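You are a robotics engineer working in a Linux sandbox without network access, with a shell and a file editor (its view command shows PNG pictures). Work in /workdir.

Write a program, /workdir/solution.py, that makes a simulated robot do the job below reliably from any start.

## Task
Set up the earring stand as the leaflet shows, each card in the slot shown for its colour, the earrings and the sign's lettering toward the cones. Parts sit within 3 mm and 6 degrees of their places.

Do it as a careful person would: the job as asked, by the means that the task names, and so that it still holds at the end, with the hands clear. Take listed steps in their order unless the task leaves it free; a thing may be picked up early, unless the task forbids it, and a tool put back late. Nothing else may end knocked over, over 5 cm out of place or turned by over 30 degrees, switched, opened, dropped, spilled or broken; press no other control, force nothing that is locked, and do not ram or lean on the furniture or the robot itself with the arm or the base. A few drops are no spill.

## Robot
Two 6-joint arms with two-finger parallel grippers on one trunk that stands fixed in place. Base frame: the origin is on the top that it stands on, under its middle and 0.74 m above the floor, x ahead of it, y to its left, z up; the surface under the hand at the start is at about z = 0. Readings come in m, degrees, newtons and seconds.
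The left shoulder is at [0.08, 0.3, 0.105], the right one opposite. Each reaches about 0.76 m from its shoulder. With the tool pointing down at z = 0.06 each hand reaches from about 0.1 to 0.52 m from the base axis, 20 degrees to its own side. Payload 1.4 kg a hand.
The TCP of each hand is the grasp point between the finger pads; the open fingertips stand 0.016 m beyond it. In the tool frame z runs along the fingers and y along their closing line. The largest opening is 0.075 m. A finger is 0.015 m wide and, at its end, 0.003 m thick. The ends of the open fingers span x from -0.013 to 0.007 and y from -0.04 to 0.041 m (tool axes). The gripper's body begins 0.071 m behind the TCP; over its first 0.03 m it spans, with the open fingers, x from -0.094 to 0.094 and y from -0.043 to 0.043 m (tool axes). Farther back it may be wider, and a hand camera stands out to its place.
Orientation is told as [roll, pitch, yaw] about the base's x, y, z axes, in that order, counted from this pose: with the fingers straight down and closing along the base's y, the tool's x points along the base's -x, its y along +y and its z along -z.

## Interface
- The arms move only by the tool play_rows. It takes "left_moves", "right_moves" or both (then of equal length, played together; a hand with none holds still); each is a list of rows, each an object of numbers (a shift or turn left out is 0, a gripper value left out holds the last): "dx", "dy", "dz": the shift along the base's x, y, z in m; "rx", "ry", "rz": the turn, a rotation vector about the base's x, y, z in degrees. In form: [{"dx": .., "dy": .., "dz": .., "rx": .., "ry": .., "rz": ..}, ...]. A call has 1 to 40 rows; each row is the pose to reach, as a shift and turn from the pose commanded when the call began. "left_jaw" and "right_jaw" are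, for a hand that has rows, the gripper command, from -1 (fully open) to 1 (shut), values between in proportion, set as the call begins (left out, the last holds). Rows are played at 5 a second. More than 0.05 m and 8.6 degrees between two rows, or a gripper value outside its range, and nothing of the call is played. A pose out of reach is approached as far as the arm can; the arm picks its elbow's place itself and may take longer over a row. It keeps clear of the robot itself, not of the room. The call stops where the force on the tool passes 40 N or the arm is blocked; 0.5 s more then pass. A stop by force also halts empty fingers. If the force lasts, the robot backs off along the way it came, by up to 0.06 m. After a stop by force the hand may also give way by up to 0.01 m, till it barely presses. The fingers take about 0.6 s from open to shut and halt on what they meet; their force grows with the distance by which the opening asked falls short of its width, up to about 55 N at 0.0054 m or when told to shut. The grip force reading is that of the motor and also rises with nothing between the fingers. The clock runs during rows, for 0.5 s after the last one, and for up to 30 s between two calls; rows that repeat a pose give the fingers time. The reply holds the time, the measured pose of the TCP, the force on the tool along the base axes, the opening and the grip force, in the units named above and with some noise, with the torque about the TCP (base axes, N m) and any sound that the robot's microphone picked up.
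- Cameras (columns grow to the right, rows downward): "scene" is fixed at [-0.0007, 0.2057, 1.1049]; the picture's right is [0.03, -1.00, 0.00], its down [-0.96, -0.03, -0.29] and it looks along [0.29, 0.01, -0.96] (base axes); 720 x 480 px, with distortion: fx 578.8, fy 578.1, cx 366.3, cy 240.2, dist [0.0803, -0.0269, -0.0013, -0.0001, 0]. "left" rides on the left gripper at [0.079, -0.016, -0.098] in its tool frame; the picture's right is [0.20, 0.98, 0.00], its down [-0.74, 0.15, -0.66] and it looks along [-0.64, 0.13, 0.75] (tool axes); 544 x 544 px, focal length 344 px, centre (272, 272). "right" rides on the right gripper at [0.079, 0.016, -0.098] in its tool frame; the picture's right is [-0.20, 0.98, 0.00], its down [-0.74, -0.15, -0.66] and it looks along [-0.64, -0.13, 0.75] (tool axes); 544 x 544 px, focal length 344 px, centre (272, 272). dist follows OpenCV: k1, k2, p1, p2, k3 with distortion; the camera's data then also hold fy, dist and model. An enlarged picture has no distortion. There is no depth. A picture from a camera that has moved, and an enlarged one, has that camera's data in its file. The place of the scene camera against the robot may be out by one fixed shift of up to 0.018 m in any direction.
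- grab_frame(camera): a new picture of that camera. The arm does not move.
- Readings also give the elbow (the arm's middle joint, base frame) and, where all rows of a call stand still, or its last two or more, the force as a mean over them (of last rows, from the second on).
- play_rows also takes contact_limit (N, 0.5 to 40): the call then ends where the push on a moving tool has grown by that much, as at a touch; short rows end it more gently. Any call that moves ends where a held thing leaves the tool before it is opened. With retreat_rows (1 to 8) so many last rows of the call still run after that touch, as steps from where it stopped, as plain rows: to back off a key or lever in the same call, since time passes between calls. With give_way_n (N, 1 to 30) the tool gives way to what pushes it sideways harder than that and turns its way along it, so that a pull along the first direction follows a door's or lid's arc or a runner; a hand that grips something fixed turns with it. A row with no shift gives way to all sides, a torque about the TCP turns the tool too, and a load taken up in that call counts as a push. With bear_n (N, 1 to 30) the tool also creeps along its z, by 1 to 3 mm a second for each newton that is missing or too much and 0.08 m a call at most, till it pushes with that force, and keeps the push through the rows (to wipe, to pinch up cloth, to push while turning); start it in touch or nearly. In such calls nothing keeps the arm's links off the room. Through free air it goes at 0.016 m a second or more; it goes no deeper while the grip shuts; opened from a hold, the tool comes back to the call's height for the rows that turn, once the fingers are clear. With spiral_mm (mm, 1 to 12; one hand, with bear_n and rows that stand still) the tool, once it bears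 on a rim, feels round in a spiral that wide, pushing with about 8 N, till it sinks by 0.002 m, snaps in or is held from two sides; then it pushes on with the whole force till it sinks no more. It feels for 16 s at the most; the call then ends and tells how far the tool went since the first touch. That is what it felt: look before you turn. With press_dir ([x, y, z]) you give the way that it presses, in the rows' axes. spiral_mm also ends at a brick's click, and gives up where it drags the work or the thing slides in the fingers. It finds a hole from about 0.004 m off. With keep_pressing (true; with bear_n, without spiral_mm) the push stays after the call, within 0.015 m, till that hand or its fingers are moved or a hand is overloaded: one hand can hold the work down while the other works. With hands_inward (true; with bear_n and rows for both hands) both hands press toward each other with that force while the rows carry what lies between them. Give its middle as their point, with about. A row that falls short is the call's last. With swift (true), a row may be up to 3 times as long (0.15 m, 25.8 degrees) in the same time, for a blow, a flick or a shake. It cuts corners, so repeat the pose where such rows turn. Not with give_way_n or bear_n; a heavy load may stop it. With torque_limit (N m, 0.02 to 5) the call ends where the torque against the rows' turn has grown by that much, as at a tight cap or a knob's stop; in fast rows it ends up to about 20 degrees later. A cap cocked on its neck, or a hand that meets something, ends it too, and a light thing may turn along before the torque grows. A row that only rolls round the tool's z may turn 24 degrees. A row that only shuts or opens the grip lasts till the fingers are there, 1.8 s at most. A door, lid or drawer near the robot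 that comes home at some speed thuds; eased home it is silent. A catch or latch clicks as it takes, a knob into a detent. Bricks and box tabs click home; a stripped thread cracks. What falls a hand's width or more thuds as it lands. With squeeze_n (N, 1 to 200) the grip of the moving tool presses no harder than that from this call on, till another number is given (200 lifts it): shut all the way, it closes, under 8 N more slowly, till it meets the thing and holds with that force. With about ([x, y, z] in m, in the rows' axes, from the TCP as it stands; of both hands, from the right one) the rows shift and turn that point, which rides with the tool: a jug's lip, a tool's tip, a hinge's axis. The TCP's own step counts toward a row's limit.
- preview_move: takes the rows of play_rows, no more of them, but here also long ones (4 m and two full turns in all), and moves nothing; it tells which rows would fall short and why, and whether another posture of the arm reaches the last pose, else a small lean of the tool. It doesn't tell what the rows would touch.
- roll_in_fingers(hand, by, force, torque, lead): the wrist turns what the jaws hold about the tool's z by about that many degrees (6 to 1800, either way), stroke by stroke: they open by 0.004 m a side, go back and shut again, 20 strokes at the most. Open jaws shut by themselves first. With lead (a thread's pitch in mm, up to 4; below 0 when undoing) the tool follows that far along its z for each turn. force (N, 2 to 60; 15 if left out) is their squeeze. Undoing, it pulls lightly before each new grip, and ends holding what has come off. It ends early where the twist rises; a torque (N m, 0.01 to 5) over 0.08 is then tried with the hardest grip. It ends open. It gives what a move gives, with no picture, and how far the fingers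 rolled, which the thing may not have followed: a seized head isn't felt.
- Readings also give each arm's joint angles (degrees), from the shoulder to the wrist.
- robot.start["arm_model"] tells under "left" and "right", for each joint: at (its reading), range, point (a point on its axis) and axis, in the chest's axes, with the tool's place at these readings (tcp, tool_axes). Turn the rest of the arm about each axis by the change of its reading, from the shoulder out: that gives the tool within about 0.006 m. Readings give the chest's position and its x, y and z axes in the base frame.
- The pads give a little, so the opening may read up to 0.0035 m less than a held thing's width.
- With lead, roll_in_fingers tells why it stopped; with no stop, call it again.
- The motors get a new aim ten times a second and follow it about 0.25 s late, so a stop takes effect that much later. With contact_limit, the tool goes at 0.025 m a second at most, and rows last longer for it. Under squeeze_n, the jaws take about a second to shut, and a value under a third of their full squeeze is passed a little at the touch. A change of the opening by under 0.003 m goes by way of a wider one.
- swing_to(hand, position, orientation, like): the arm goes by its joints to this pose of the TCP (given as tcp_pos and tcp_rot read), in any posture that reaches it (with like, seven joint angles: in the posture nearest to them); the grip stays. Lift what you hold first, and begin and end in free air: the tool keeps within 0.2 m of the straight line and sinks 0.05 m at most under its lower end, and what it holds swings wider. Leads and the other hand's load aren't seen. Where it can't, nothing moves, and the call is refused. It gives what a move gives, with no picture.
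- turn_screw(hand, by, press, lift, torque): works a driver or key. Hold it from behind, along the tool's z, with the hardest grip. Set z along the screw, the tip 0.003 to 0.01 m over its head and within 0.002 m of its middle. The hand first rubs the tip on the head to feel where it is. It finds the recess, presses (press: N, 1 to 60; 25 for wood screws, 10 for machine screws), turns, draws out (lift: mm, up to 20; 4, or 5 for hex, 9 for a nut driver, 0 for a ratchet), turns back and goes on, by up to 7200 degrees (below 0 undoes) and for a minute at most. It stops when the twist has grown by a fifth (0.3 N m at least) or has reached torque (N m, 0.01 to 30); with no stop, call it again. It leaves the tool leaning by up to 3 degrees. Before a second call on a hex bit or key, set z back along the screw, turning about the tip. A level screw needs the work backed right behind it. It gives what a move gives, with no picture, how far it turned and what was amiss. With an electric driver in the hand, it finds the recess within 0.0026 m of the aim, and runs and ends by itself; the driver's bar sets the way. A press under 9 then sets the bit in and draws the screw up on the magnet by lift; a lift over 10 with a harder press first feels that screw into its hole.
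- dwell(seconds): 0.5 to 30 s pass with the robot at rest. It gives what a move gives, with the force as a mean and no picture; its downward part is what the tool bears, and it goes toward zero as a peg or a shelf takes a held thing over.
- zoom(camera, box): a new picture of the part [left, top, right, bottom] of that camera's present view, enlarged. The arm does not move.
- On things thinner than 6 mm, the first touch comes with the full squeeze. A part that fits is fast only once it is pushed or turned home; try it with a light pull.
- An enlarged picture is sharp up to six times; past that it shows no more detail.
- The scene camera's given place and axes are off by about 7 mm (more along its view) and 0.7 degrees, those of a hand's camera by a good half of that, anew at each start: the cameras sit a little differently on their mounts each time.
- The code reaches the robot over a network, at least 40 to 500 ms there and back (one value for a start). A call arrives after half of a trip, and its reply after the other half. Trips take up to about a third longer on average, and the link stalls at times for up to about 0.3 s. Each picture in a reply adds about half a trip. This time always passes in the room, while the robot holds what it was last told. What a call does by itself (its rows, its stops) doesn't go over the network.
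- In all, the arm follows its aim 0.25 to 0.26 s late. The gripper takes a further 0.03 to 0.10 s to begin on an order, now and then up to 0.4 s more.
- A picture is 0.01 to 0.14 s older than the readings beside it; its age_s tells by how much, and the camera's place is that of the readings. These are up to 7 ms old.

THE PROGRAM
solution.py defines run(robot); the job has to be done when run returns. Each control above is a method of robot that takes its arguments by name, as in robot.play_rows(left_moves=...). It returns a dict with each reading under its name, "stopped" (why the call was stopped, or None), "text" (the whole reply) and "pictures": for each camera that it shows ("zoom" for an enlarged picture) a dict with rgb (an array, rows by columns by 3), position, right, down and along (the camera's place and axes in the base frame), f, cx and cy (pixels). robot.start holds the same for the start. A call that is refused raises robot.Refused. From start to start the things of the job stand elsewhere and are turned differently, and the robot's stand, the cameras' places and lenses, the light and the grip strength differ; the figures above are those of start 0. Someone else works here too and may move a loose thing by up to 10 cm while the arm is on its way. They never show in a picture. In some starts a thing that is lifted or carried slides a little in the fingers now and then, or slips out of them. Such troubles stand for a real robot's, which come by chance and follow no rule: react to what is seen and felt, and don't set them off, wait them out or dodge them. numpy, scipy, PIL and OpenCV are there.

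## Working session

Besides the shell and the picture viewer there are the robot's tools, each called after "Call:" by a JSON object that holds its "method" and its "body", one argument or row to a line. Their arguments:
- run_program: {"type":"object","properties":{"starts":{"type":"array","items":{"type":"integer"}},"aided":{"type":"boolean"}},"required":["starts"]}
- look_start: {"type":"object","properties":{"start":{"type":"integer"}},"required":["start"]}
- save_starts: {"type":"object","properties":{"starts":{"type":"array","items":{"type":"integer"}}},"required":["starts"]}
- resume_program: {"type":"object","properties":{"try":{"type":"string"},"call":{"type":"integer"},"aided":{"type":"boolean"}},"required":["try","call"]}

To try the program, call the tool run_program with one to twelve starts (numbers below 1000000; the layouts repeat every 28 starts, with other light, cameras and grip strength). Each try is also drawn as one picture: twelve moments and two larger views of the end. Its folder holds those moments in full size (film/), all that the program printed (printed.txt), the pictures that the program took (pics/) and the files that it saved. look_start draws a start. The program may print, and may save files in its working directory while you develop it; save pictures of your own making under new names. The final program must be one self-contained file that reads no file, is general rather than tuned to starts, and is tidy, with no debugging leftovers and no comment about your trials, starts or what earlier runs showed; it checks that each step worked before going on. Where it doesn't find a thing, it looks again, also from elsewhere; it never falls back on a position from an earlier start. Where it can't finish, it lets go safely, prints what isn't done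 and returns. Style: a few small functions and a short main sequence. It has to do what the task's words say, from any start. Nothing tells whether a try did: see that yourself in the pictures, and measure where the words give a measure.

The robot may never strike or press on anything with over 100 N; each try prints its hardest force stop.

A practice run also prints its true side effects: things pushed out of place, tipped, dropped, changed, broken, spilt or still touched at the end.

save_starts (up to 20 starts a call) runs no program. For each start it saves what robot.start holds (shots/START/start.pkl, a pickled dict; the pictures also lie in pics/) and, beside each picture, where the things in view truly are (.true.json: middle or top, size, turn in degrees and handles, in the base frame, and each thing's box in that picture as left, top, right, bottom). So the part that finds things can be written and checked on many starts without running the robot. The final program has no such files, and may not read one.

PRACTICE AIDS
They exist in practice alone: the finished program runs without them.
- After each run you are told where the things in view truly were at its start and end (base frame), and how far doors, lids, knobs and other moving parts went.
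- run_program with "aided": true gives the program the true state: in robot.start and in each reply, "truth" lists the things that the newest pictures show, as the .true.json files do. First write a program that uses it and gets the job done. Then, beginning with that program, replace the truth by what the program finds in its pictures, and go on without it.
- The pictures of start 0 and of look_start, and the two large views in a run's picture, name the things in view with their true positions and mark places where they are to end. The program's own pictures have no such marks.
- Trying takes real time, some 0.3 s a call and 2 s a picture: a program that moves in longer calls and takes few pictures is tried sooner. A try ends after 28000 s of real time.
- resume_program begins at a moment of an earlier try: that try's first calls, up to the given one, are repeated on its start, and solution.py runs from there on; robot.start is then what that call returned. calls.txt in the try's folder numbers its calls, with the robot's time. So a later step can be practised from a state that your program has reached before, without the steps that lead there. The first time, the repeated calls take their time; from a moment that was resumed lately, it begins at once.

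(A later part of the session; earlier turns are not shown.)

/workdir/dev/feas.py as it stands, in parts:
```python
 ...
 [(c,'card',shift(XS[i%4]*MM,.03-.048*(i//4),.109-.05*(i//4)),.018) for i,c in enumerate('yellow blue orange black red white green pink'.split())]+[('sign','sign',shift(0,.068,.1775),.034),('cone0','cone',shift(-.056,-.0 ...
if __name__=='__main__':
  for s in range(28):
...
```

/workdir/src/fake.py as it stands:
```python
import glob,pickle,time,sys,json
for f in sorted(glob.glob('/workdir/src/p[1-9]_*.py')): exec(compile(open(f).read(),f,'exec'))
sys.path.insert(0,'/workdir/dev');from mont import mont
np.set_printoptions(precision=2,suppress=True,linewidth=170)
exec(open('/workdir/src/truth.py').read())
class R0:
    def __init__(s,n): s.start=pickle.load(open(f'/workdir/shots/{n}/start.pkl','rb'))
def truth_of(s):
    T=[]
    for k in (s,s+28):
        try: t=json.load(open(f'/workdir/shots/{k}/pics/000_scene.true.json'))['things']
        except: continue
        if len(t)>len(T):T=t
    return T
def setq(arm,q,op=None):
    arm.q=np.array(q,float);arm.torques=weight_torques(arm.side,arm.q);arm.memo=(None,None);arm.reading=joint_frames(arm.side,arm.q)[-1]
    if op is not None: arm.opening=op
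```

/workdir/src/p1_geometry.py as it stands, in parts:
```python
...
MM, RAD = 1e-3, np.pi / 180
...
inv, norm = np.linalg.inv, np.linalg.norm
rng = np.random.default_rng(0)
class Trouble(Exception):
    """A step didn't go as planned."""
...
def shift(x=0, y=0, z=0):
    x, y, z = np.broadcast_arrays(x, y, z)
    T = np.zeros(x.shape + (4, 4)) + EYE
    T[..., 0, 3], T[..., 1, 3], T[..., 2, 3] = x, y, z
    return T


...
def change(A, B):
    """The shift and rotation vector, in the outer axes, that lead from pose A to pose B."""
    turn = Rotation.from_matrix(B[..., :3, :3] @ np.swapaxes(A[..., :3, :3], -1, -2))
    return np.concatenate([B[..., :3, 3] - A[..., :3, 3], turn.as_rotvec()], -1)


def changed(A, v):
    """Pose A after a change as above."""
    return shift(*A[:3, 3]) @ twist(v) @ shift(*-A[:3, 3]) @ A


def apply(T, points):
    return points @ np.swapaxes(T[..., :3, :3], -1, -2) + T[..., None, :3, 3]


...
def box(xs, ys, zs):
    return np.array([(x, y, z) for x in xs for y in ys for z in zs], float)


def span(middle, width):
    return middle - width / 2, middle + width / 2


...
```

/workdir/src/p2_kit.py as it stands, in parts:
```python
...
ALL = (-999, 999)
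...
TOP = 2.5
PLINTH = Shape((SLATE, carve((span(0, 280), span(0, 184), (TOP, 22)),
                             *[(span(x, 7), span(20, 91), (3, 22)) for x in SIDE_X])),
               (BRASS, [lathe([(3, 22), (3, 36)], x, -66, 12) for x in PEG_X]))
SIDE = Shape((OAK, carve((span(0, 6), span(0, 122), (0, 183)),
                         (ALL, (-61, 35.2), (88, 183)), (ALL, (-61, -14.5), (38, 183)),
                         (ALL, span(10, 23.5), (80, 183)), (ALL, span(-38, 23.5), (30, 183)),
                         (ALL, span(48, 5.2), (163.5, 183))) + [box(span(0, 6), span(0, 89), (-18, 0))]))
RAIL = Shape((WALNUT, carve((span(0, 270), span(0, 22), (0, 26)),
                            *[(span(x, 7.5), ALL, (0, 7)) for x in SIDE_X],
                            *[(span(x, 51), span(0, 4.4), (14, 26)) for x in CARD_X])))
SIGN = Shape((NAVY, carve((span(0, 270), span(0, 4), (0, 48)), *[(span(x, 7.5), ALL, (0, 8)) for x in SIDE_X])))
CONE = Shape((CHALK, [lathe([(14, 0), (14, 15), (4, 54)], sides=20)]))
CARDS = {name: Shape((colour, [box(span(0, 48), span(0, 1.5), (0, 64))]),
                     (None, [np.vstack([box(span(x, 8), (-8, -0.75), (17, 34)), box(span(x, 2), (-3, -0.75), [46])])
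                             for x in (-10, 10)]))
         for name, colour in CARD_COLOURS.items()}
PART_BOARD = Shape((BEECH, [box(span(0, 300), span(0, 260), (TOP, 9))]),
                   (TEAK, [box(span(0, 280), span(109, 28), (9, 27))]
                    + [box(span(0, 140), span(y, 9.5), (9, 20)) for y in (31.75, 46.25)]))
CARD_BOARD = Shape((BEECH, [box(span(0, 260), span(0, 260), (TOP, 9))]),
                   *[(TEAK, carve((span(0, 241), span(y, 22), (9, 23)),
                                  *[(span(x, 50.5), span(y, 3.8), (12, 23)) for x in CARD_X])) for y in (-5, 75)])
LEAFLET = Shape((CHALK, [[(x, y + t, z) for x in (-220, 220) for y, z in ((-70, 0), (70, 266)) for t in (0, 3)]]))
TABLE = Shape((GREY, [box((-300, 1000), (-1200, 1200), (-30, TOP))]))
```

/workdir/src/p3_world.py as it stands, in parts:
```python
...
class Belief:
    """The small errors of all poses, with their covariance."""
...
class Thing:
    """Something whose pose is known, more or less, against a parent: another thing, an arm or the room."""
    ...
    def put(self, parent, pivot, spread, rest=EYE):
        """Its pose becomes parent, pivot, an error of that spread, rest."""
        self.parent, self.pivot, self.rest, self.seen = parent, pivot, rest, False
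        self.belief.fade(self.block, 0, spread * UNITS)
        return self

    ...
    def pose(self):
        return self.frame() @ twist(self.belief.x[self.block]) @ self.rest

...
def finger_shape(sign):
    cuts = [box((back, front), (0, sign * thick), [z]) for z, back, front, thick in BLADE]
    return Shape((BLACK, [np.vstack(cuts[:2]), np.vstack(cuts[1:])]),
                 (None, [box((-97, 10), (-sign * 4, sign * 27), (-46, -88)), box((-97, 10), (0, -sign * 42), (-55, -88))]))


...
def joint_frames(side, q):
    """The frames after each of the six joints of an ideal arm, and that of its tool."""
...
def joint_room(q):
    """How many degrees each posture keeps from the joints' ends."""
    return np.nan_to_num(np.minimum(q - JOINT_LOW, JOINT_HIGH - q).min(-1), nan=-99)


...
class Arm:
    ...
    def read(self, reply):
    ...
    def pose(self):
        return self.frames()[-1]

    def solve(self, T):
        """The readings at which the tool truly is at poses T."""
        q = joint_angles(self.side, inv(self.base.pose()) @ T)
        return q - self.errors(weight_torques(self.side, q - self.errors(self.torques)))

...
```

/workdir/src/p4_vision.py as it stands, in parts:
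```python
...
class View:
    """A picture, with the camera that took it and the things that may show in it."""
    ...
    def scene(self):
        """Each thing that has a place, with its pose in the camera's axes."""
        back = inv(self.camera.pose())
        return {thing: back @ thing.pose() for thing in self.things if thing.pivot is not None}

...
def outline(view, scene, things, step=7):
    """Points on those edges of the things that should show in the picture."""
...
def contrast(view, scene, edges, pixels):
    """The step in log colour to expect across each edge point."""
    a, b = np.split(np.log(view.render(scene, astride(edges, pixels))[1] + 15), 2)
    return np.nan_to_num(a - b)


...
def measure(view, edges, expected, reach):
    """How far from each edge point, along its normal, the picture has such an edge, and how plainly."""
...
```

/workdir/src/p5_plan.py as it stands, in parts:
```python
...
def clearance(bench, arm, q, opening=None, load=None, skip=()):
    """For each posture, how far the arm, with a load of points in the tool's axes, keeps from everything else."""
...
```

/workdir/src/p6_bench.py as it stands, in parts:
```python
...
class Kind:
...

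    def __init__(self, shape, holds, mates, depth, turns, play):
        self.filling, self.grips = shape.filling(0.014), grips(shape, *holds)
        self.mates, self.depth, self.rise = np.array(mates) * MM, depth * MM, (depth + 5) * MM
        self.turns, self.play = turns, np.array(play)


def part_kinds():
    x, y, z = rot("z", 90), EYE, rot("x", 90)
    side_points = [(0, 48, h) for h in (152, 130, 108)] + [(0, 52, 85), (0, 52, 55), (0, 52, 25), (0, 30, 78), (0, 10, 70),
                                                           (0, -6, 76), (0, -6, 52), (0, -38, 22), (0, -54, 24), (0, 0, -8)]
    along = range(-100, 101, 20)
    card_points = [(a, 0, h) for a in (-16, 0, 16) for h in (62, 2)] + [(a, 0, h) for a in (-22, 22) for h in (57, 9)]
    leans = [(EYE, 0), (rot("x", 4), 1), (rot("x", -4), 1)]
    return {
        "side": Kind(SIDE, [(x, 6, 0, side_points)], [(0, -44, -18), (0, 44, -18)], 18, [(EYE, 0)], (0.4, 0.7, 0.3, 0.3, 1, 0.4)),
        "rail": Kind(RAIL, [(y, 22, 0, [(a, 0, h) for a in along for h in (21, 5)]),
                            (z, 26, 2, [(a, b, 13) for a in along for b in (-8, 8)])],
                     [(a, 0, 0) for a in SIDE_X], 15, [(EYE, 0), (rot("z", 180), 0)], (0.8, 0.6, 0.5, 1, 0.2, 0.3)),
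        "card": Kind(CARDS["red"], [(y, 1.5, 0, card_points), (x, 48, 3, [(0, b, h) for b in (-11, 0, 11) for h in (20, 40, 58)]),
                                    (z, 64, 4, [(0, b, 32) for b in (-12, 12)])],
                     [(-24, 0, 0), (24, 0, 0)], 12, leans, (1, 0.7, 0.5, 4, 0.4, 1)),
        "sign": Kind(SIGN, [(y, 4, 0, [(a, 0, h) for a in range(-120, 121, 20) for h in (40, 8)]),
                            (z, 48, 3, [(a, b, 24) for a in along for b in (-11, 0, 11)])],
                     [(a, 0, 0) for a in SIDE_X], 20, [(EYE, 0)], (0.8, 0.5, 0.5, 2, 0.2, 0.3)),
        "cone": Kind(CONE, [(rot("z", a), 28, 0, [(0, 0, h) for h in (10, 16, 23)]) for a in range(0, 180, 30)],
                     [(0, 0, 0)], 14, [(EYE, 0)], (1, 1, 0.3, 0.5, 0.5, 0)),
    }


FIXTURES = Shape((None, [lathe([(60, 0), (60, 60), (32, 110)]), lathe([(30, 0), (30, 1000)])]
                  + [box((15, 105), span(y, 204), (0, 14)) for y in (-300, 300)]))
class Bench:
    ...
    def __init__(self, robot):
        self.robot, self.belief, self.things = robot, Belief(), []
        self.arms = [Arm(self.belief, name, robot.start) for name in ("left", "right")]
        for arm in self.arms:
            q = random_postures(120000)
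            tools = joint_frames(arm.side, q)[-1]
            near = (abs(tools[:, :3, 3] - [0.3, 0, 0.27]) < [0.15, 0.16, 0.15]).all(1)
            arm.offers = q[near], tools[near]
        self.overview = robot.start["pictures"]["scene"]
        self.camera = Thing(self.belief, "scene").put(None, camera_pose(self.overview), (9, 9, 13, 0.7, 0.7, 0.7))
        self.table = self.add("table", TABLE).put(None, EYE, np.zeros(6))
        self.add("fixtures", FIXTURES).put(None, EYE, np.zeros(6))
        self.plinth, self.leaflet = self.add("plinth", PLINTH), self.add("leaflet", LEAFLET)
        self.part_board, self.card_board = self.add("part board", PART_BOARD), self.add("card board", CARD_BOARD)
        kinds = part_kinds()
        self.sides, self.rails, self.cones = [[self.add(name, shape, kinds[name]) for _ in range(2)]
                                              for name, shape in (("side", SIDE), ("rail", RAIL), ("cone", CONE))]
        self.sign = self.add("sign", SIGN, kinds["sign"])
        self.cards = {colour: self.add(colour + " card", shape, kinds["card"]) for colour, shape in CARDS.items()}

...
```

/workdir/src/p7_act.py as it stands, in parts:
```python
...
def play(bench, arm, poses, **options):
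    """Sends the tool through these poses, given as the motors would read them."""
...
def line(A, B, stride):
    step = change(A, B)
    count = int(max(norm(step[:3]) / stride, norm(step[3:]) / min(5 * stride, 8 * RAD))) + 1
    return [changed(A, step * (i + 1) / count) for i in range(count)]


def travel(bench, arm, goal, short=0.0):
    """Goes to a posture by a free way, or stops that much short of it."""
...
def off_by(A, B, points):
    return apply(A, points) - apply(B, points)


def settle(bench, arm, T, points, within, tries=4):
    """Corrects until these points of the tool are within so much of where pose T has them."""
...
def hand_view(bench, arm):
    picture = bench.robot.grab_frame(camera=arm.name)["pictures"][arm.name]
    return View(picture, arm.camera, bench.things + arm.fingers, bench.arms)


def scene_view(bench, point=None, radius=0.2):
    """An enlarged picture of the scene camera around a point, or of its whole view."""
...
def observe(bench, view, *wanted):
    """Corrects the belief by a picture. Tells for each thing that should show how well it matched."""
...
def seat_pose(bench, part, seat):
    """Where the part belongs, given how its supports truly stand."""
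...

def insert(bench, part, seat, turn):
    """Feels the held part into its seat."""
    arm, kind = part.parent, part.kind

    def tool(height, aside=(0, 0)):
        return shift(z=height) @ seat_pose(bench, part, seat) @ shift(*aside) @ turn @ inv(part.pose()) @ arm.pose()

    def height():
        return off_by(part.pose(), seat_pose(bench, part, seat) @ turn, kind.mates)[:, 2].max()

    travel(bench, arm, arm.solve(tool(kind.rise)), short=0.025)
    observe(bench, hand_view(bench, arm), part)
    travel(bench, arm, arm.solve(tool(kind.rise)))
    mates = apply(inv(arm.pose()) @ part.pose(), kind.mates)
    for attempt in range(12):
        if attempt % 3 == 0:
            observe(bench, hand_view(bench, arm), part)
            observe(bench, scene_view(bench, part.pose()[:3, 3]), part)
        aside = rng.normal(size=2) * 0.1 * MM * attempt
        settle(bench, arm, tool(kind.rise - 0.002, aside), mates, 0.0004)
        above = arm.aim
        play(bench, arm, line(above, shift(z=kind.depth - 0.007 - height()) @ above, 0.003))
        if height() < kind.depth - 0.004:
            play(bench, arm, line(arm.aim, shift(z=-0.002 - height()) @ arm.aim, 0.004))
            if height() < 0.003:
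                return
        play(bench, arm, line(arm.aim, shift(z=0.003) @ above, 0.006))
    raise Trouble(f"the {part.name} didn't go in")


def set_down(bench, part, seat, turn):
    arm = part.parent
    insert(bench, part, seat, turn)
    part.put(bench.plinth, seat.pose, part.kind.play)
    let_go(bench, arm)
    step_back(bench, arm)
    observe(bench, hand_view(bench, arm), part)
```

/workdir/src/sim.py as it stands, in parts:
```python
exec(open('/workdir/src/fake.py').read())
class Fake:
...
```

View /workdir/v/a.png

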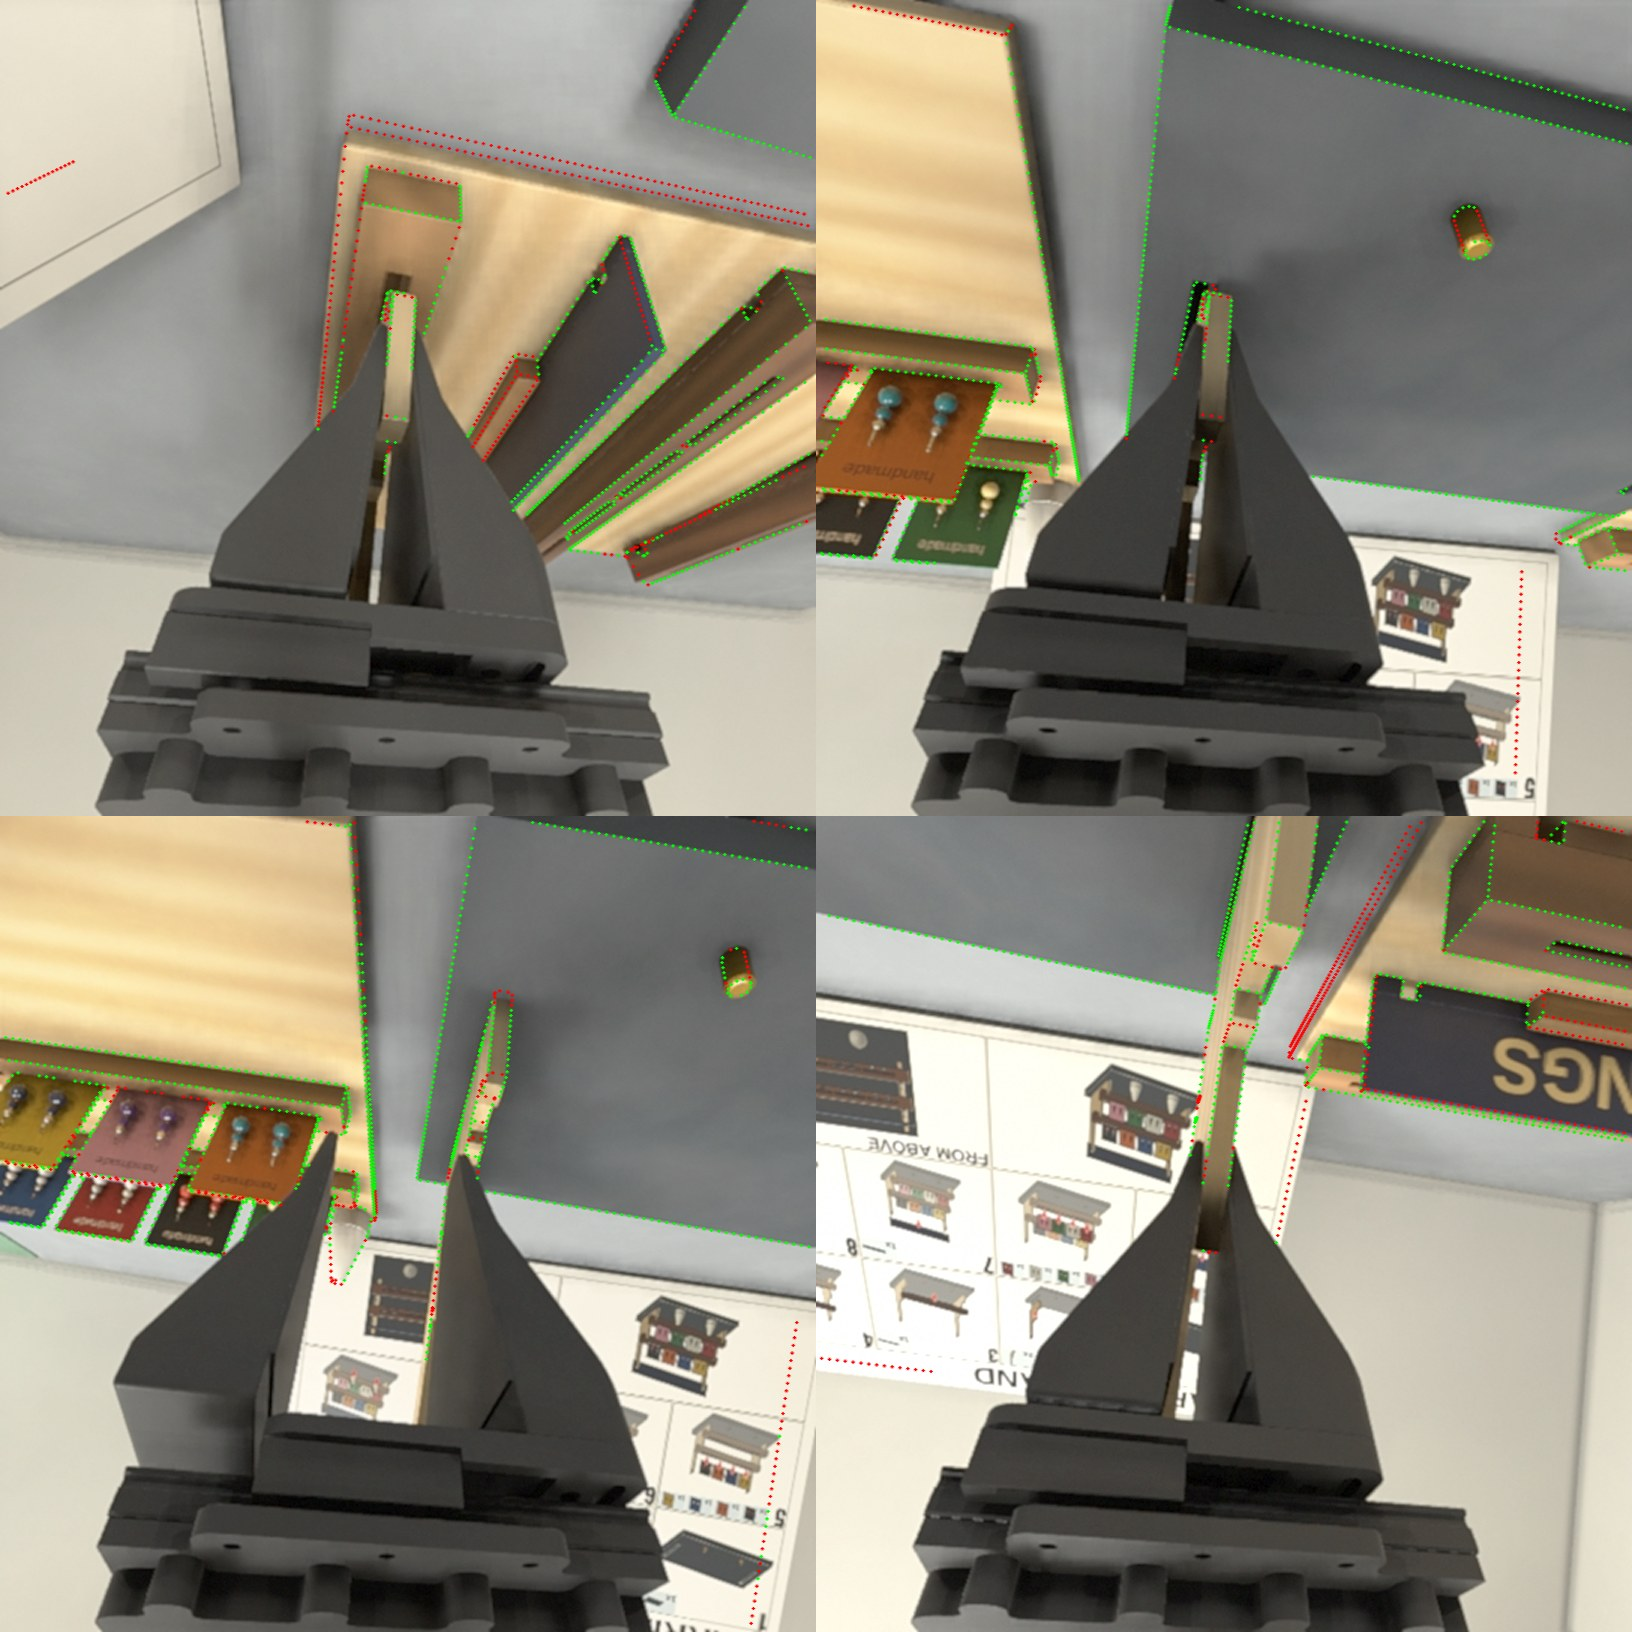

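View /workdir/v/b.png

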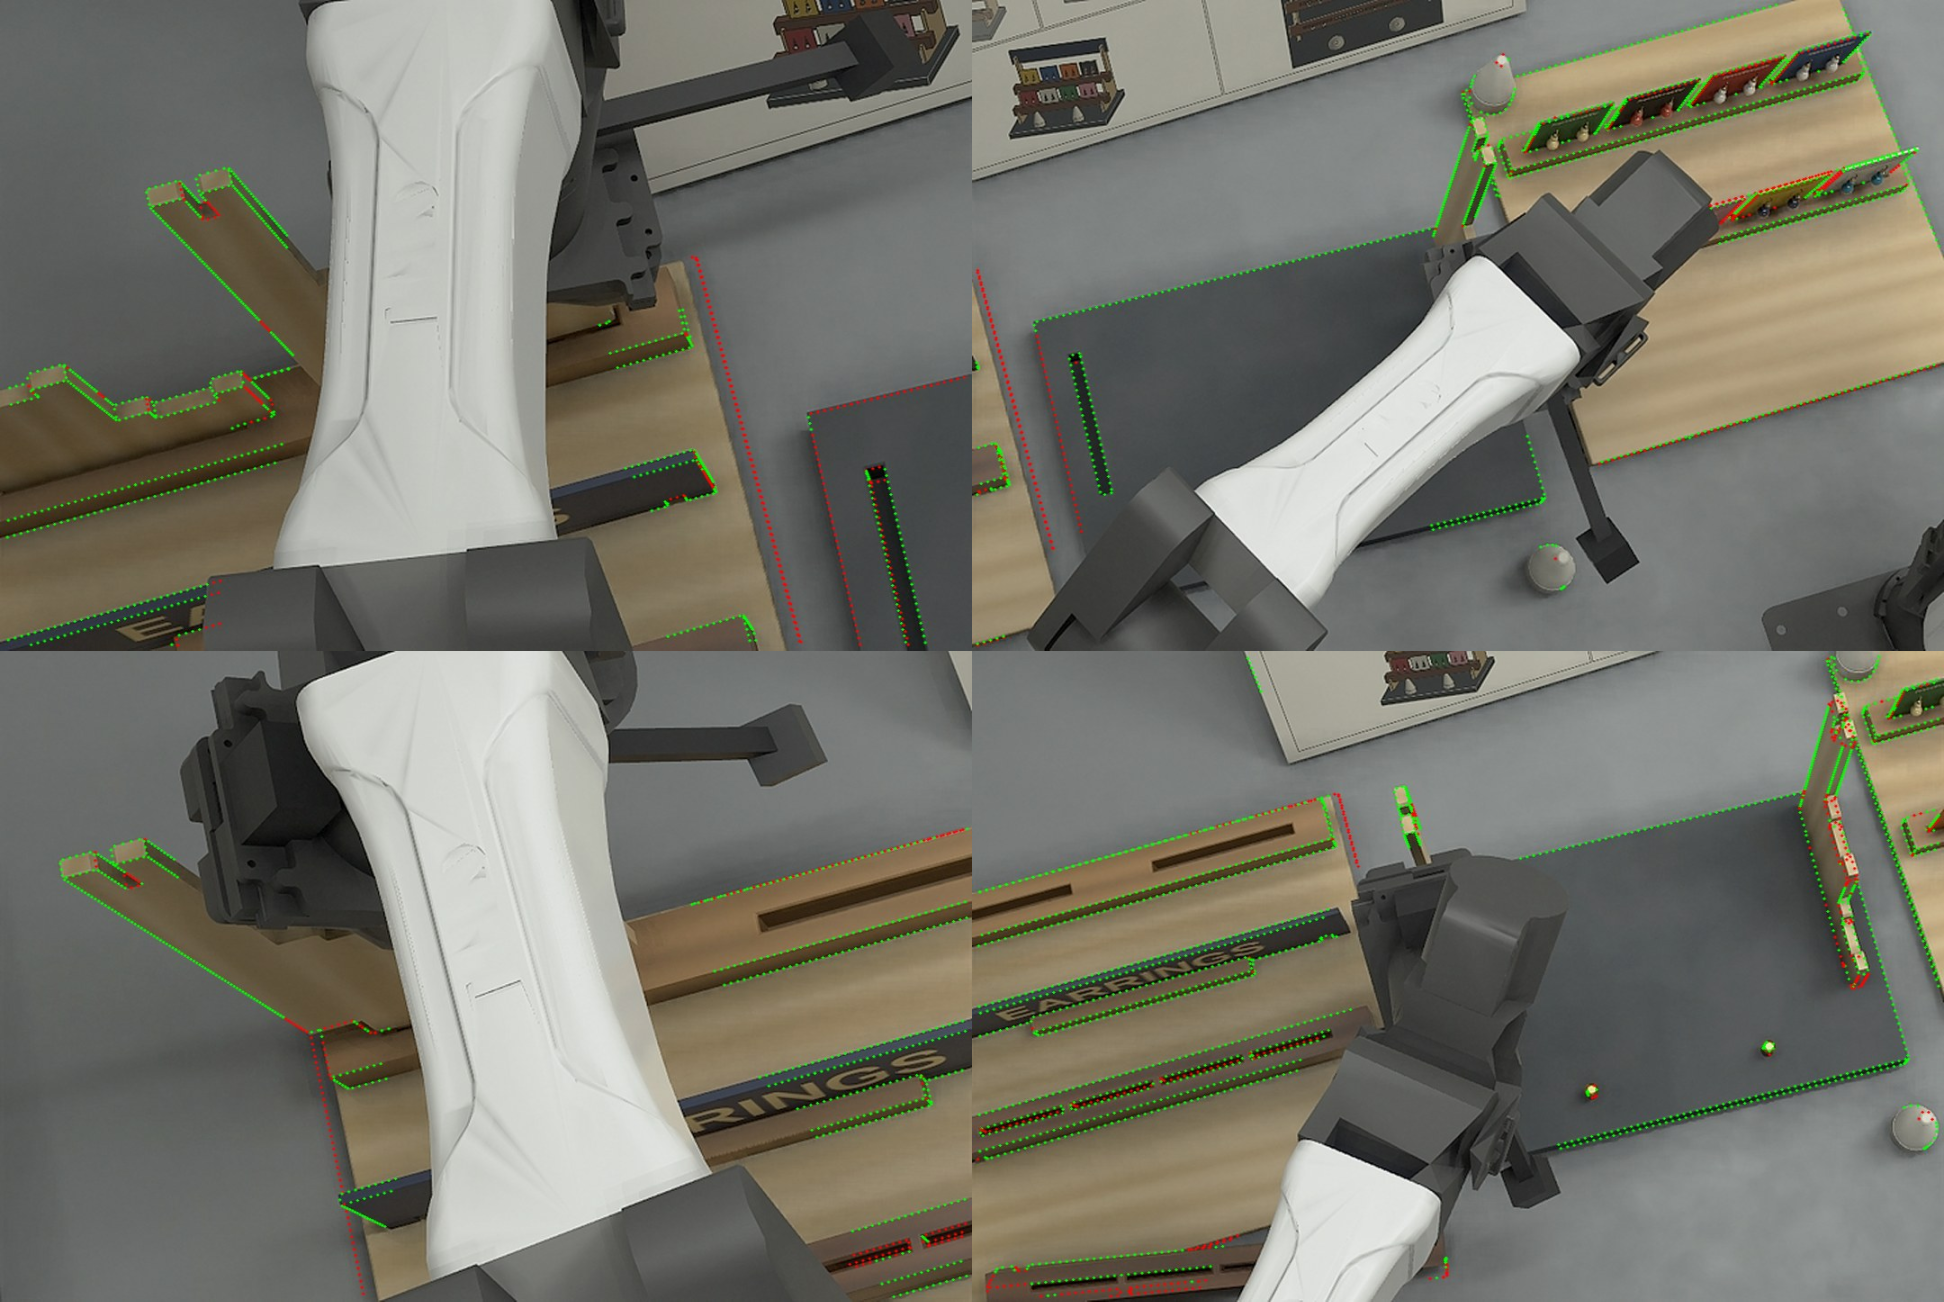

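```bash
cd /workdir/src; cat > dims.py <<'EOF'
# usage: dims.py name reach runs...   per-plane offsets of a shape from saved views
exec(open('/workdir/src/fake.py').read())
SH={'plinth':PLINTH,'side':SIDE,'rail':RAIL,'sign':SIGN,'cone':CONE,'part board':PART_BOARD,'card board':CARD_BOARD,'leaflet':LEAFLET,'table':TABLE,'fixtures':FIXTURES}
SH.update({c+' card':s for c,s in CARDS.items()})
class FA:
    def __init__(s,sp): s.sp=sp
    def spheres(s): return s.sp
def load_view(d):
    B=Belief();cam=Thing(B,d['cam']).put(None,d['T'],np.zeros(6));arms=[FA(s) for s in d['spheres']];T=[];nf=0
    for n,P,par in d['things']:
        if n=='finger': sh=finger_shape(1-2*(nf%2));nf+=1
        elif n in SH: sh=SH[n]
        else: continue
        t=Thing(B,n,sh).put(None,P,np.zeros(6));t.par=par;T.append(t)
    if d['cam']!='scene':
        k=('left','right').index(d['cam']);m,r=arms[k].sp;arms[k]=FA((m[r>.035],r[r>.035]))
    img=d['rgb'] if 'rgb' in d else cv2.imdecode(d['png'],1)
    return View(dict(rgb=img,f=d['f'],cx=d['c'][0]+.5,cy=d['c'][1]+.5),cam,T,arms)
if __name__=='__main__':
    name,reach=sys.argv[1],float(sys.argv[2]);rows=[];keys={}
    for run in sys.argv[3:]:
      for d in pickle.load(open(run+'/views.pkl','rb')):
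        v=load_view(d);sc=v.scene()
        for t in v.things:
            if not (t.name==name or name=='card' and t.name.endswith(' card')): continue
            e=outline(v,sc,[t],4)
            if len(e.points)<30: continue
            off,w=measure(v,e,contrast(v,sc,e,1.5),reach)
            if (w>.2).mean()<.5: continue
            L=apply(inv(sc[t]),e.points);E=t.shape.edges;a,b=E[:,0],E[:,1]
            k=(cdist(L,a)+cdist(L,b)-norm(a-b,axis=1)).argmin(1)
            P=e.points;ac=np.c_[e.normals,-(e.normals*P[:,:2]).sum(1)/P[:,2]]*v.f/P[:,2:];acl=ac@sc[t][:3,:3]
            n1,n2=E[k,2],E[k,3];c=(n1*n2).sum(1,keepdims=True)
            g=[((n1-c*n2)/(1-c*c)*acl).sum(1)*MM,((n2-c*n1)/(1-c*c)*acl).sum(1)*MM]
            ids=[[keys.setdefault((*(nn.round(2)+0.),round(nn@l*1e3,1)),len(keys)) for nn,l in zip(n,L)] for n in (n1,n2)]
            rows.append((np.c_[acl*MM*.7,np.cross(L-t.shape.middle,acl)*RAD*.3],np.array(ids),np.array(g),off,w/(1+len(w)/150),P[:,2]/v.f/MM))
    K=len(keys);x=np.zeros(K+1);X=[np.zeros(6) for r in rows]
    for width in (reach,reach,reach/2,reach/2,1,1,.7,.7):
        H=np.eye(K+1)/9;G=np.zeros(K+1);sv=[]
        for r,p in zip(rows,X):
            J,ids,g,off,w,px=r;A=np.zeros((len(w),K+1));A[np.arange(len(w)),ids[0]]+=g[0];A[np.arange(len(w)),ids[1]]+=g[1]
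            W=w/(1+((off-J@p-A@x)/width)**2)**2/.3
            C=inv(J.T*W@J+np.eye(6));AJ=A.T*W@J
            H+=A.T*W@A-AJ@C@AJ.T;G+=A.T*W@off-AJ@C@(J.T*W@off);sv.append((C,AJ,J.T*W@off))
        x=np.linalg.solve(H,G);X=[C@(q-AJ.T@x) for C,AJ,q in sv]
    sd=np.sqrt(np.diag(inv(H)));print(name,len(rows),'views')
    for k,i in sorted(keys.items(),key=lambda kv:(np.abs(kv[0][:3]).argmax(),kv[0][3]*np.sum(kv[0][:3]))):
        if sd[i]<1:
            n=np.array(k[:3]);ax=abs(n).argmax()
            if abs(n[ax])>.999: print('%s%s %.1f>%.1f(%.1f)'%('+-'[int(n[ax]<0)],'xyz'[ax],k[3]*n[ax],(k[3]+x[i])*n[ax],sd[i]),end=' | ')
            else: print(n,k[3],'%+.1f(%.1f)'%(x[i],sd[i]),end=' | ')
    print()
EOF
export OMP_NUM_THREADS=1; python dims.py "part board" 12 ../runs/009_start9; for n in plinth side rail sign "card board" card; do python dims.py "$n" 3 ../runs/009_start9; done
```

```text
part board 29 views
-x -150.0>-145.7(0.3) | -x -140.0>-140.2(0.4) | -x -70.0>-70.0(0.3) | +x 70.0>69.7(0.2) | +x 140.0>139.9(0.2) | +x 150.0>144.6(0.2) | -y -130.0>-128.9(0.2) | -y 27.0>26.9(0.2) | +y 36.5>36.1(0.2) | -y 41.5>41.0(0.2) | +y 51.0>50.4(0.2) | -y 95.0>94.9(0.2) | +y 123.0>122.7(0.2) | +y 130.0>130.2(0.2) | -z 2.5>1.2(0.3) | -z 9.0>10.3(0.2) | +z 9.0>8.5(0.3) | +z 20.0>21.5(0.2) | +z 27.0>27.5(0.2) | 
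plinth 28 views
-x -140.0>-140.2(0.2) | [-0.71 -0.71  0.  ] 89.2 +0.0(0.4) | +x -123.5>-124.0(0.2) | [0.71 0.71 0.  ] -83.4 -0.9(0.4) | -x -116.5>-116.7(0.1) | [-0.97 -0.26  0.  ] 74.1 -0.4(0.3) | [0.97 0.26 0.  ] -68.3 +0.1(0.5) | [-0.97  0.26  0.  ] 39.9 -0.1(0.3) | [ 0.97 -0.26  0.  ] -34.1 -0.7(0.4) | [-0.71 -0.71  0.  ] 10.0 +0.8(0.2) | [0.71 0.71 0.  ] -4.2 +0.6(0.2) | [-0.71  0.71  0.  ] -83.4 -0.3(0.2) | [ 0.71 -0.71  0.  ] 10.0 -1.7(0.4) | [ 0.71 -0.71  0.  ] 89.2 +0.3(0.3) | [-0.71  0.71  0.  ] -4.2 -0.2(0.8) | [-0.97 -0.26  0.  ] -34.1 -0.2(0.3) | [-0.97  0.26  0.  ] -68.3 -0.1(0.3) | [0.97 0.26 0.  ] 39.9 +0.2(0.2) | [ 0.97 -0.26  0.  ] 74.1 +0.4(0.3) | +x 116.5>116.9(0.2) | -x 123.5>123.7(0.2) | +x 140.0>140.0(0.1) | [-0.26 -0.97  0.  ] 81.1 -0.3(0.7) | [0.26 0.97 0.  ] -75.3 -0.2(0.5) | -y -92.0>-91.9(0.2) | [-0.26 -0.97  0.  ] 52.2 +0.1(0.2) | [ 0.26 -0.97  0.  ] 81.1 +0.0(0.3) | [0.26 0.97 0.  ] -46.4 -0.0(0.2) | [-0.26  0.97  0.  ] -75.3 -0.1(0.3) | [ 0.26 -0.97  0.  ] 52.2 -1.8(0.4) | [-0.26  0.97  0.  ] -46.4 -0.2(0.6) | +y -25.5>-25.6(0.2) | -y -25.5>-25.1(0.6) | -y 65.5>66.0(0.2) | +y 65.5>65.7(0.3) | +y 92.0>92.5(0.2) | -z 2.5>2.1(0.3) | -z 3.0>-0.2(0.5) | +z 22.0>21.8(0.2) | -z 22.0>22.5(0.4) | +z 36.0>36.1(0.3) | 
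side 37 views
-x -3.0>-2.8(0.1) | +x 3.0>3.1(0.1) | -y -61.0>-60.7(0.2) | +y -49.8>-49.6(0.3) | +y -49.7>-49.9(0.2) | -y -44.5>-41.7(0.5) | -y -26.3>-25.8(0.3) | -y -26.2>-26.0(0.2) | -y -14.5>-14.3(0.2) | +y -1.8>-1.3(0.3) | +y -1.7>-1.8(0.3) | -y 21.7>20.6(0.4) | -y 21.8>22.3(0.2) | -y 35.2>35.9(0.2) | +y 44.5>44.2(0.3) | +y 45.4>45.9(0.2) | -y 50.6>51.2(0.2) | +y 61.0>61.7(0.2) | -z -18.0>-21.5(0.6) | -z 0.0>-1.6(0.3) | -z 30.0>30.3(0.2) | +z 30.0>30.1(0.2) | -z 38.0>38.3(0.2) | +z 38.0>37.9(0.2) | -z 80.0>80.6(0.5) | +z 80.0>80.4(0.2) | -z 88.0>88.5(0.5) | +z 88.0>88.4(0.2) | -z 163.5>163.9(0.9) | +z 163.5>164.1(0.7) | +z 183.0>183.1(0.4) | 
rail 33 views
-x -135.0>-134.7(0.2) | +x -123.8>-124.5(0.5) | +x -123.7>-123.9(0.5) | -x -116.3>-116.2(0.4) | -x -116.2>-116.0(0.5) | +x -109.5>-108.9(0.4) | -x -58.5>-58.3(0.4) | +x -53.5>-53.3(0.3) | -x -2.5>-2.3(0.3) | +x 2.5>1.3(0.4) | -x 53.5>53.8(0.2) | +x 58.5>57.8(0.3) | -x 109.5>109.9(0.2) | +x 116.2>116.5(0.2) | +x 116.3>116.4(0.2) | -x 123.7>124.3(0.4) | -x 123.8>124.0(0.3) | +x 135.0>135.1(0.2) | -y -11.0>-11.2(0.2) | +y -2.2>-2.6(0.2) | -y -2.2>-1.8(0.5) | -y 2.2>2.3(0.2) | +y 2.2>2.7(0.3) | +y 11.0>10.7(0.2) | -z -0.0>0.6(0.2) | -z 7.0>7.3(0.2) | +z 7.0>7.2(0.6) | -z 14.0>6.1(0.4) | +z 26.0>26.4(0.2) | 
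sign 20 views
-x -135.0>-135.8(0.4) | +x -123.8>-125.4(0.6) | +x -123.7>-125.0(0.8) | -x -116.3>-117.2(0.8) | -x -116.2>-117.2(0.9) | +x 116.2>116.3(0.2) | +x 116.3>116.5(0.3) | -x 123.7>124.0(0.2) | -x 123.8>124.1(0.2) | +x 135.0>135.1(0.2) | -y -2.0>-1.8(0.2) | +y 2.0>1.8(0.2) | -z -0.0>0.2(0.3) | -z 8.0>8.2(0.3) | +z 48.0>47.9(0.3) | 
card board 20 views
-x -130.0>-129.9(0.2) | -x -120.5>-120.1(0.2) | +x -109.3>-109.5(0.3) | +x -109.2>-109.3(0.3) | -x -58.8>-58.6(0.4) | -x -58.7>-58.3(0.6) | +x -53.3>-53.4(0.4) | +x -53.2>-53.2(0.5) | -x -2.8>-2.6(0.7) | -x -2.7>-2.7(0.9) | +x 2.7>2.9(0.6) | +x 2.8>2.9(0.4) | -x 53.2>53.2(0.8) | +x 58.7>58.8(0.8) | +x 58.8>58.9(0.6) | +x 120.5>120.3(0.3) | +x 130.0>129.9(0.3) | -y -130.0>-130.1(0.2) | -y -16.0>-16.3(0.2) | +y -6.9>-7.1(0.2) | -y -3.1>-3.4(0.3) | +y 6.0>5.9(0.2) | -y 64.0>63.8(0.2) | +y 73.1>72.9(0.2) | -y 76.9>76.7(0.3) | +y 86.0>85.9(0.2) | +y 130.0>129.4(0.3) | -z 2.5>1.1(0.4) | -z 9.0>10.1(0.3) | +z 9.0>8.9(0.3) | +z 23.0>23.3(0.3) | 
card 69 views
-x -24.0>-24.0(0.1) | +x 24.0>24.5(0.1) | -y -0.8>0.1(0.1) | -y -0.7>0.1(0.1) | +y 0.7>0.2(0.1) | +y 0.8>0.3(0.1) | +z 64.0>63.8(0.2) | 
```

```bash
cd /workdir/src; python - <<'EOF'
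import re
s=open('p2_kit.py').read()
s=s.replace("box(span(0, 300), span(0, 260), (TOP, 9))","box(span(0, 290), span(0, 260), (TOP, 9))")
s=s.replace("[box(span(0, 140), span(y, 9.5), (9, 20)) for y in (31.75, 46.25)]","[box(span(0, 140), span(y, 9.5), (9, 21.5)) for y in (31.75, 46.25)]")
s=s.replace("(span(x, 7), span(20, 91), (3, 22))","(span(x, 7.2), span(20, 91.4), (3, 22))")
s=s.replace("(ALL, (-61, 35.2), (88, 183))","(ALL, (-61, 35.4), (88, 183))")
s=s.replace("span(0, 89), (-18, 0)","span(0, 90), (-18, 0)")
open('p2_kit.py','w').write(s)
s=open('p7_act.py').read()
a=s.index("def insert(");b=s.index("def set_down(")
s=s[:a]+'''def tipping(mates, degrees):
    """Raises the second of two mating points about the first."""
    axis = np.cross(mates[-1] - mates[0], [0, 0, 1])
    return changed(shift(*mates[0]), np.r_[0, 0, 0, axis / (norm(axis) + 1e-9) * degrees * RAD]) @ shift(*-mates[0])


def insert(bench, part, seat, turn):
    """Rubs the held part into its seat in small circles; a long tab goes in corner first."""
    arm, kind = part.parent, part.kind
    mates = apply(inv(arm.pose()) @ part.pose(), kind.mates)

    def tool(height, aside=(0, 0), tip=0, inward=0):
        lean = shift(*inward * (corners[-1] - corners[0])) @ tipping(corners, tip)
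        return shift(z=height) @ seat_pose(bench, part, seat) @ shift(*aside) @ lean @ turn @ inv(part.pose()) @ arm.pose()

    def height():
        return off_by(part.pose(), seat_pose(bench, part, seat) @ turn, kind.mates)[:, 2].max()

    def go(poses):
        offset = change(arm.reading, arm.aim)
        q = arm.solve(np.array(poses))
        if joint_room(q).min() < -3:
            raise Trouble("the goal is out of reach")
        poses = [changed(T, offset) for T in joint_frames(arm.side, q)[-1]]
        play(bench, arm, line(arm.aim, poses[0], 0.008) + poses[1:])

    corners = kind.mates[np.argsort(norm(mates, axis=1))]
    if joint_room(arm.solve(tool(kind.rise, tip=kind.tip))) < 3:
        corners = corners[::-1]
    travel(bench, arm, arm.solve(tool(kind.rise)), short=0.025)
    observe(bench, hand_view(bench, arm), part)
    travel(bench, arm, arm.solve(tool(kind.rise)))
    rim, slide = kind.depth, kind.tip / 100
    for attempt in range(9):
        if attempt % 3 == 0:
            observe(bench, hand_view(bench, arm), part)
            observe(bench, scene_view(bench, part.pose()[:3, 3]), part)
        settle(bench, arm, tool(rim + 0.004, tip=kind.tip, inward=slide), mates, 0.0008, 2)
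        above = arm.aim
        radius = kind.rub[min(attempt, len(kind.rub) - 1)] * MM
        t = np.linspace(0, 1, 24 if radius > 0.002 else 10)
        angles = np.arange(len(t)) + rng.random() * 7
        circle = np.c_[np.cos(angles), np.sin(angles) * (1 - 0.13 * kind.tip)] * np.interp(t, [0, 0.15, 0.55, 0.8, 1], [0, 1, 1, 0.3, 0])[:, None]
        go([tool(rim + np.interp(u, [0, 0.15, 0.6, 1], [2, -2, -6, -8]) * MM, radius * aside,
                 kind.tip * np.interp(u, [0.7, 0.9], [1, 0]), slide * np.interp(u, [0.5, 0.7, 0.9, 1], [1, -1, -1, 0]))
            for u, aside in zip(t, circle)])
        while height() < rim - 0.0045:
            rim = height()
            play(bench, arm, line(arm.aim, shift(z=-min(rim + 0.001, 0.007)) @ arm.aim, 0.003))
            if height() < 0.002:
                return
        rim = kind.depth if kind.tip else min(kind.depth, height() + 0.002)
        play(bench, arm, line(arm.aim, shift(z=rim + 0.008 - height() + change(arm.aim, arm.reading)[2]) @ arm.aim, 0.006))
    raise Trouble(f"the {part.name} didn't go in")


'''+s[b:]
open('p7_act.py','w').write(s)
s=open('p6_bench.py').read()
s=s.replace("def __init__(self, shape, holds, mates, depth, turns, play):","def __init__(self, shape, holds, mates, depth, turns, play, rub=(1.5, 4, 1.5, 6), tip=0):")
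s=s.replace("self.turns, self.play = turns, np.array(play)","self.turns, self.play, self.rub, self.tip = turns, np.array(play), rub, tip")
s=s.replace("(0.4, 0.7, 0.3, 0.3, 1, 0.4)),","(0.4, 0.7, 0.3, 0.3, 1, 0.4), (4, 6, 8), 5),")
open('p6_bench.py','w').write(s)
EOF
cat > t4.py <<'EOF'
exec(open('/workdir/src/sim.py').read())
exec(open('x5.py').read())
DBG=dict(views=[]);import traceback
def log(*a): print('%.0f'%(time.time()-t0),R.rows,R.calls,*a)
def align(*a): return {}
_t=take
def take(b,p,a,g): R.width=g.width;_t(b,p,a,g)
_f=find_path
def find_path(b,arm,goal):
    t=time.time()
    try: return _f(b,arm,goal)
    except Trouble: pickle.dump((b.belief,b.things,b.arms,arm,goal),open('/tmp/fail.pkl','wb'));raise
    finally:
        if time.time()-t>3:
            load = arm.load and apply(inv(arm.pose()) @ arm.load.pose(), arm.load.kind.filling)
            print('  slow %.0f'%(time.time()-t),arm.name,arm.load and arm.load.name,clearance(b,arm,np.array([arm.q,goal]),load=load)*1e3,clearance(b,arm,np.array([arm.q,goal]))*1e3,arm.q,goal,traceback.extract_stack()[-3].name)
NJOBS=15
for s in map(int,sys.argv[1:]):
    t0=time.time();R=Fake(s);run(R)
EOF
export OMP_NUM_THREADS=1; timeout 500 python t4.py 9 2>&1 | cut -c1-220
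```

```text
2 0 0 dict_values([])
2 0 0 dict_values([])
7 257 17 ROUTE side ['left'] 2.678900712578245
9 374 30 ROUTE side ['left'] 1.4265536616787218
12 479 43 ROUTE lower ['left'] 2.3290557325122045
  slow 6 left rail [12.    5.01] [17.   26.43] [  5.32 -32.75 146.22  65.96   0.    73.68] [-45.41   8.16 103.52  67.18  -0.   -46.59] insert
21 572 55 ROUTE upper ['left'] 2.5568814092123295
  slow 31 left None [22.57  4.07] [22.57  4.07] [-44.45   5.67 100.69  70.93   0.15 -46.54] [  12.57    0.59  123.88   57.94  -14.73 -103.  ] take
51 573 56 Traceback (most recent call last):
  File "<string>", line 24, in run
  File "/workdir/src/p7_act.py", line 197, in pick_up
    take(bench, part, step.arm, step.grip)
    ~~~~^^^^^^^^^^^^^^^^^^^^^^^^^^^^^^^^^^
  File "/workdir/src/t4.py", line 7, in take
    def take(b,p,a,g): R.width=g.width;_t(b,p,a,g)
                                       ~~^^^^^^^^^
  File "/workdir/src/p7_act.py", line 168, in take
    travel(bench, arm, arm.solve(goal()), short=0.06)
    ~~~~~~^^^^^^^^^^^^^^^^^^^^^^^^^^^^^^^^^^^^^^^^^^^
  File "/workdir/src/p7_act.py", line 53, in travel
    path, gaps = find_path(bench, arm, goal)
                 ~~~~~~~~~^^^^^^^^^^^^^^^^^^
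  File "/workdir/src/t4.py", line 11, in find_path
    try: return _f(b,arm,goal)
                ~~^^^^^^^^^^^^
  File "/workdir/src/p5_plan.py", line 105, in find_path
    raise Trouble("no free way was found")
Trouble: no free way was found
```

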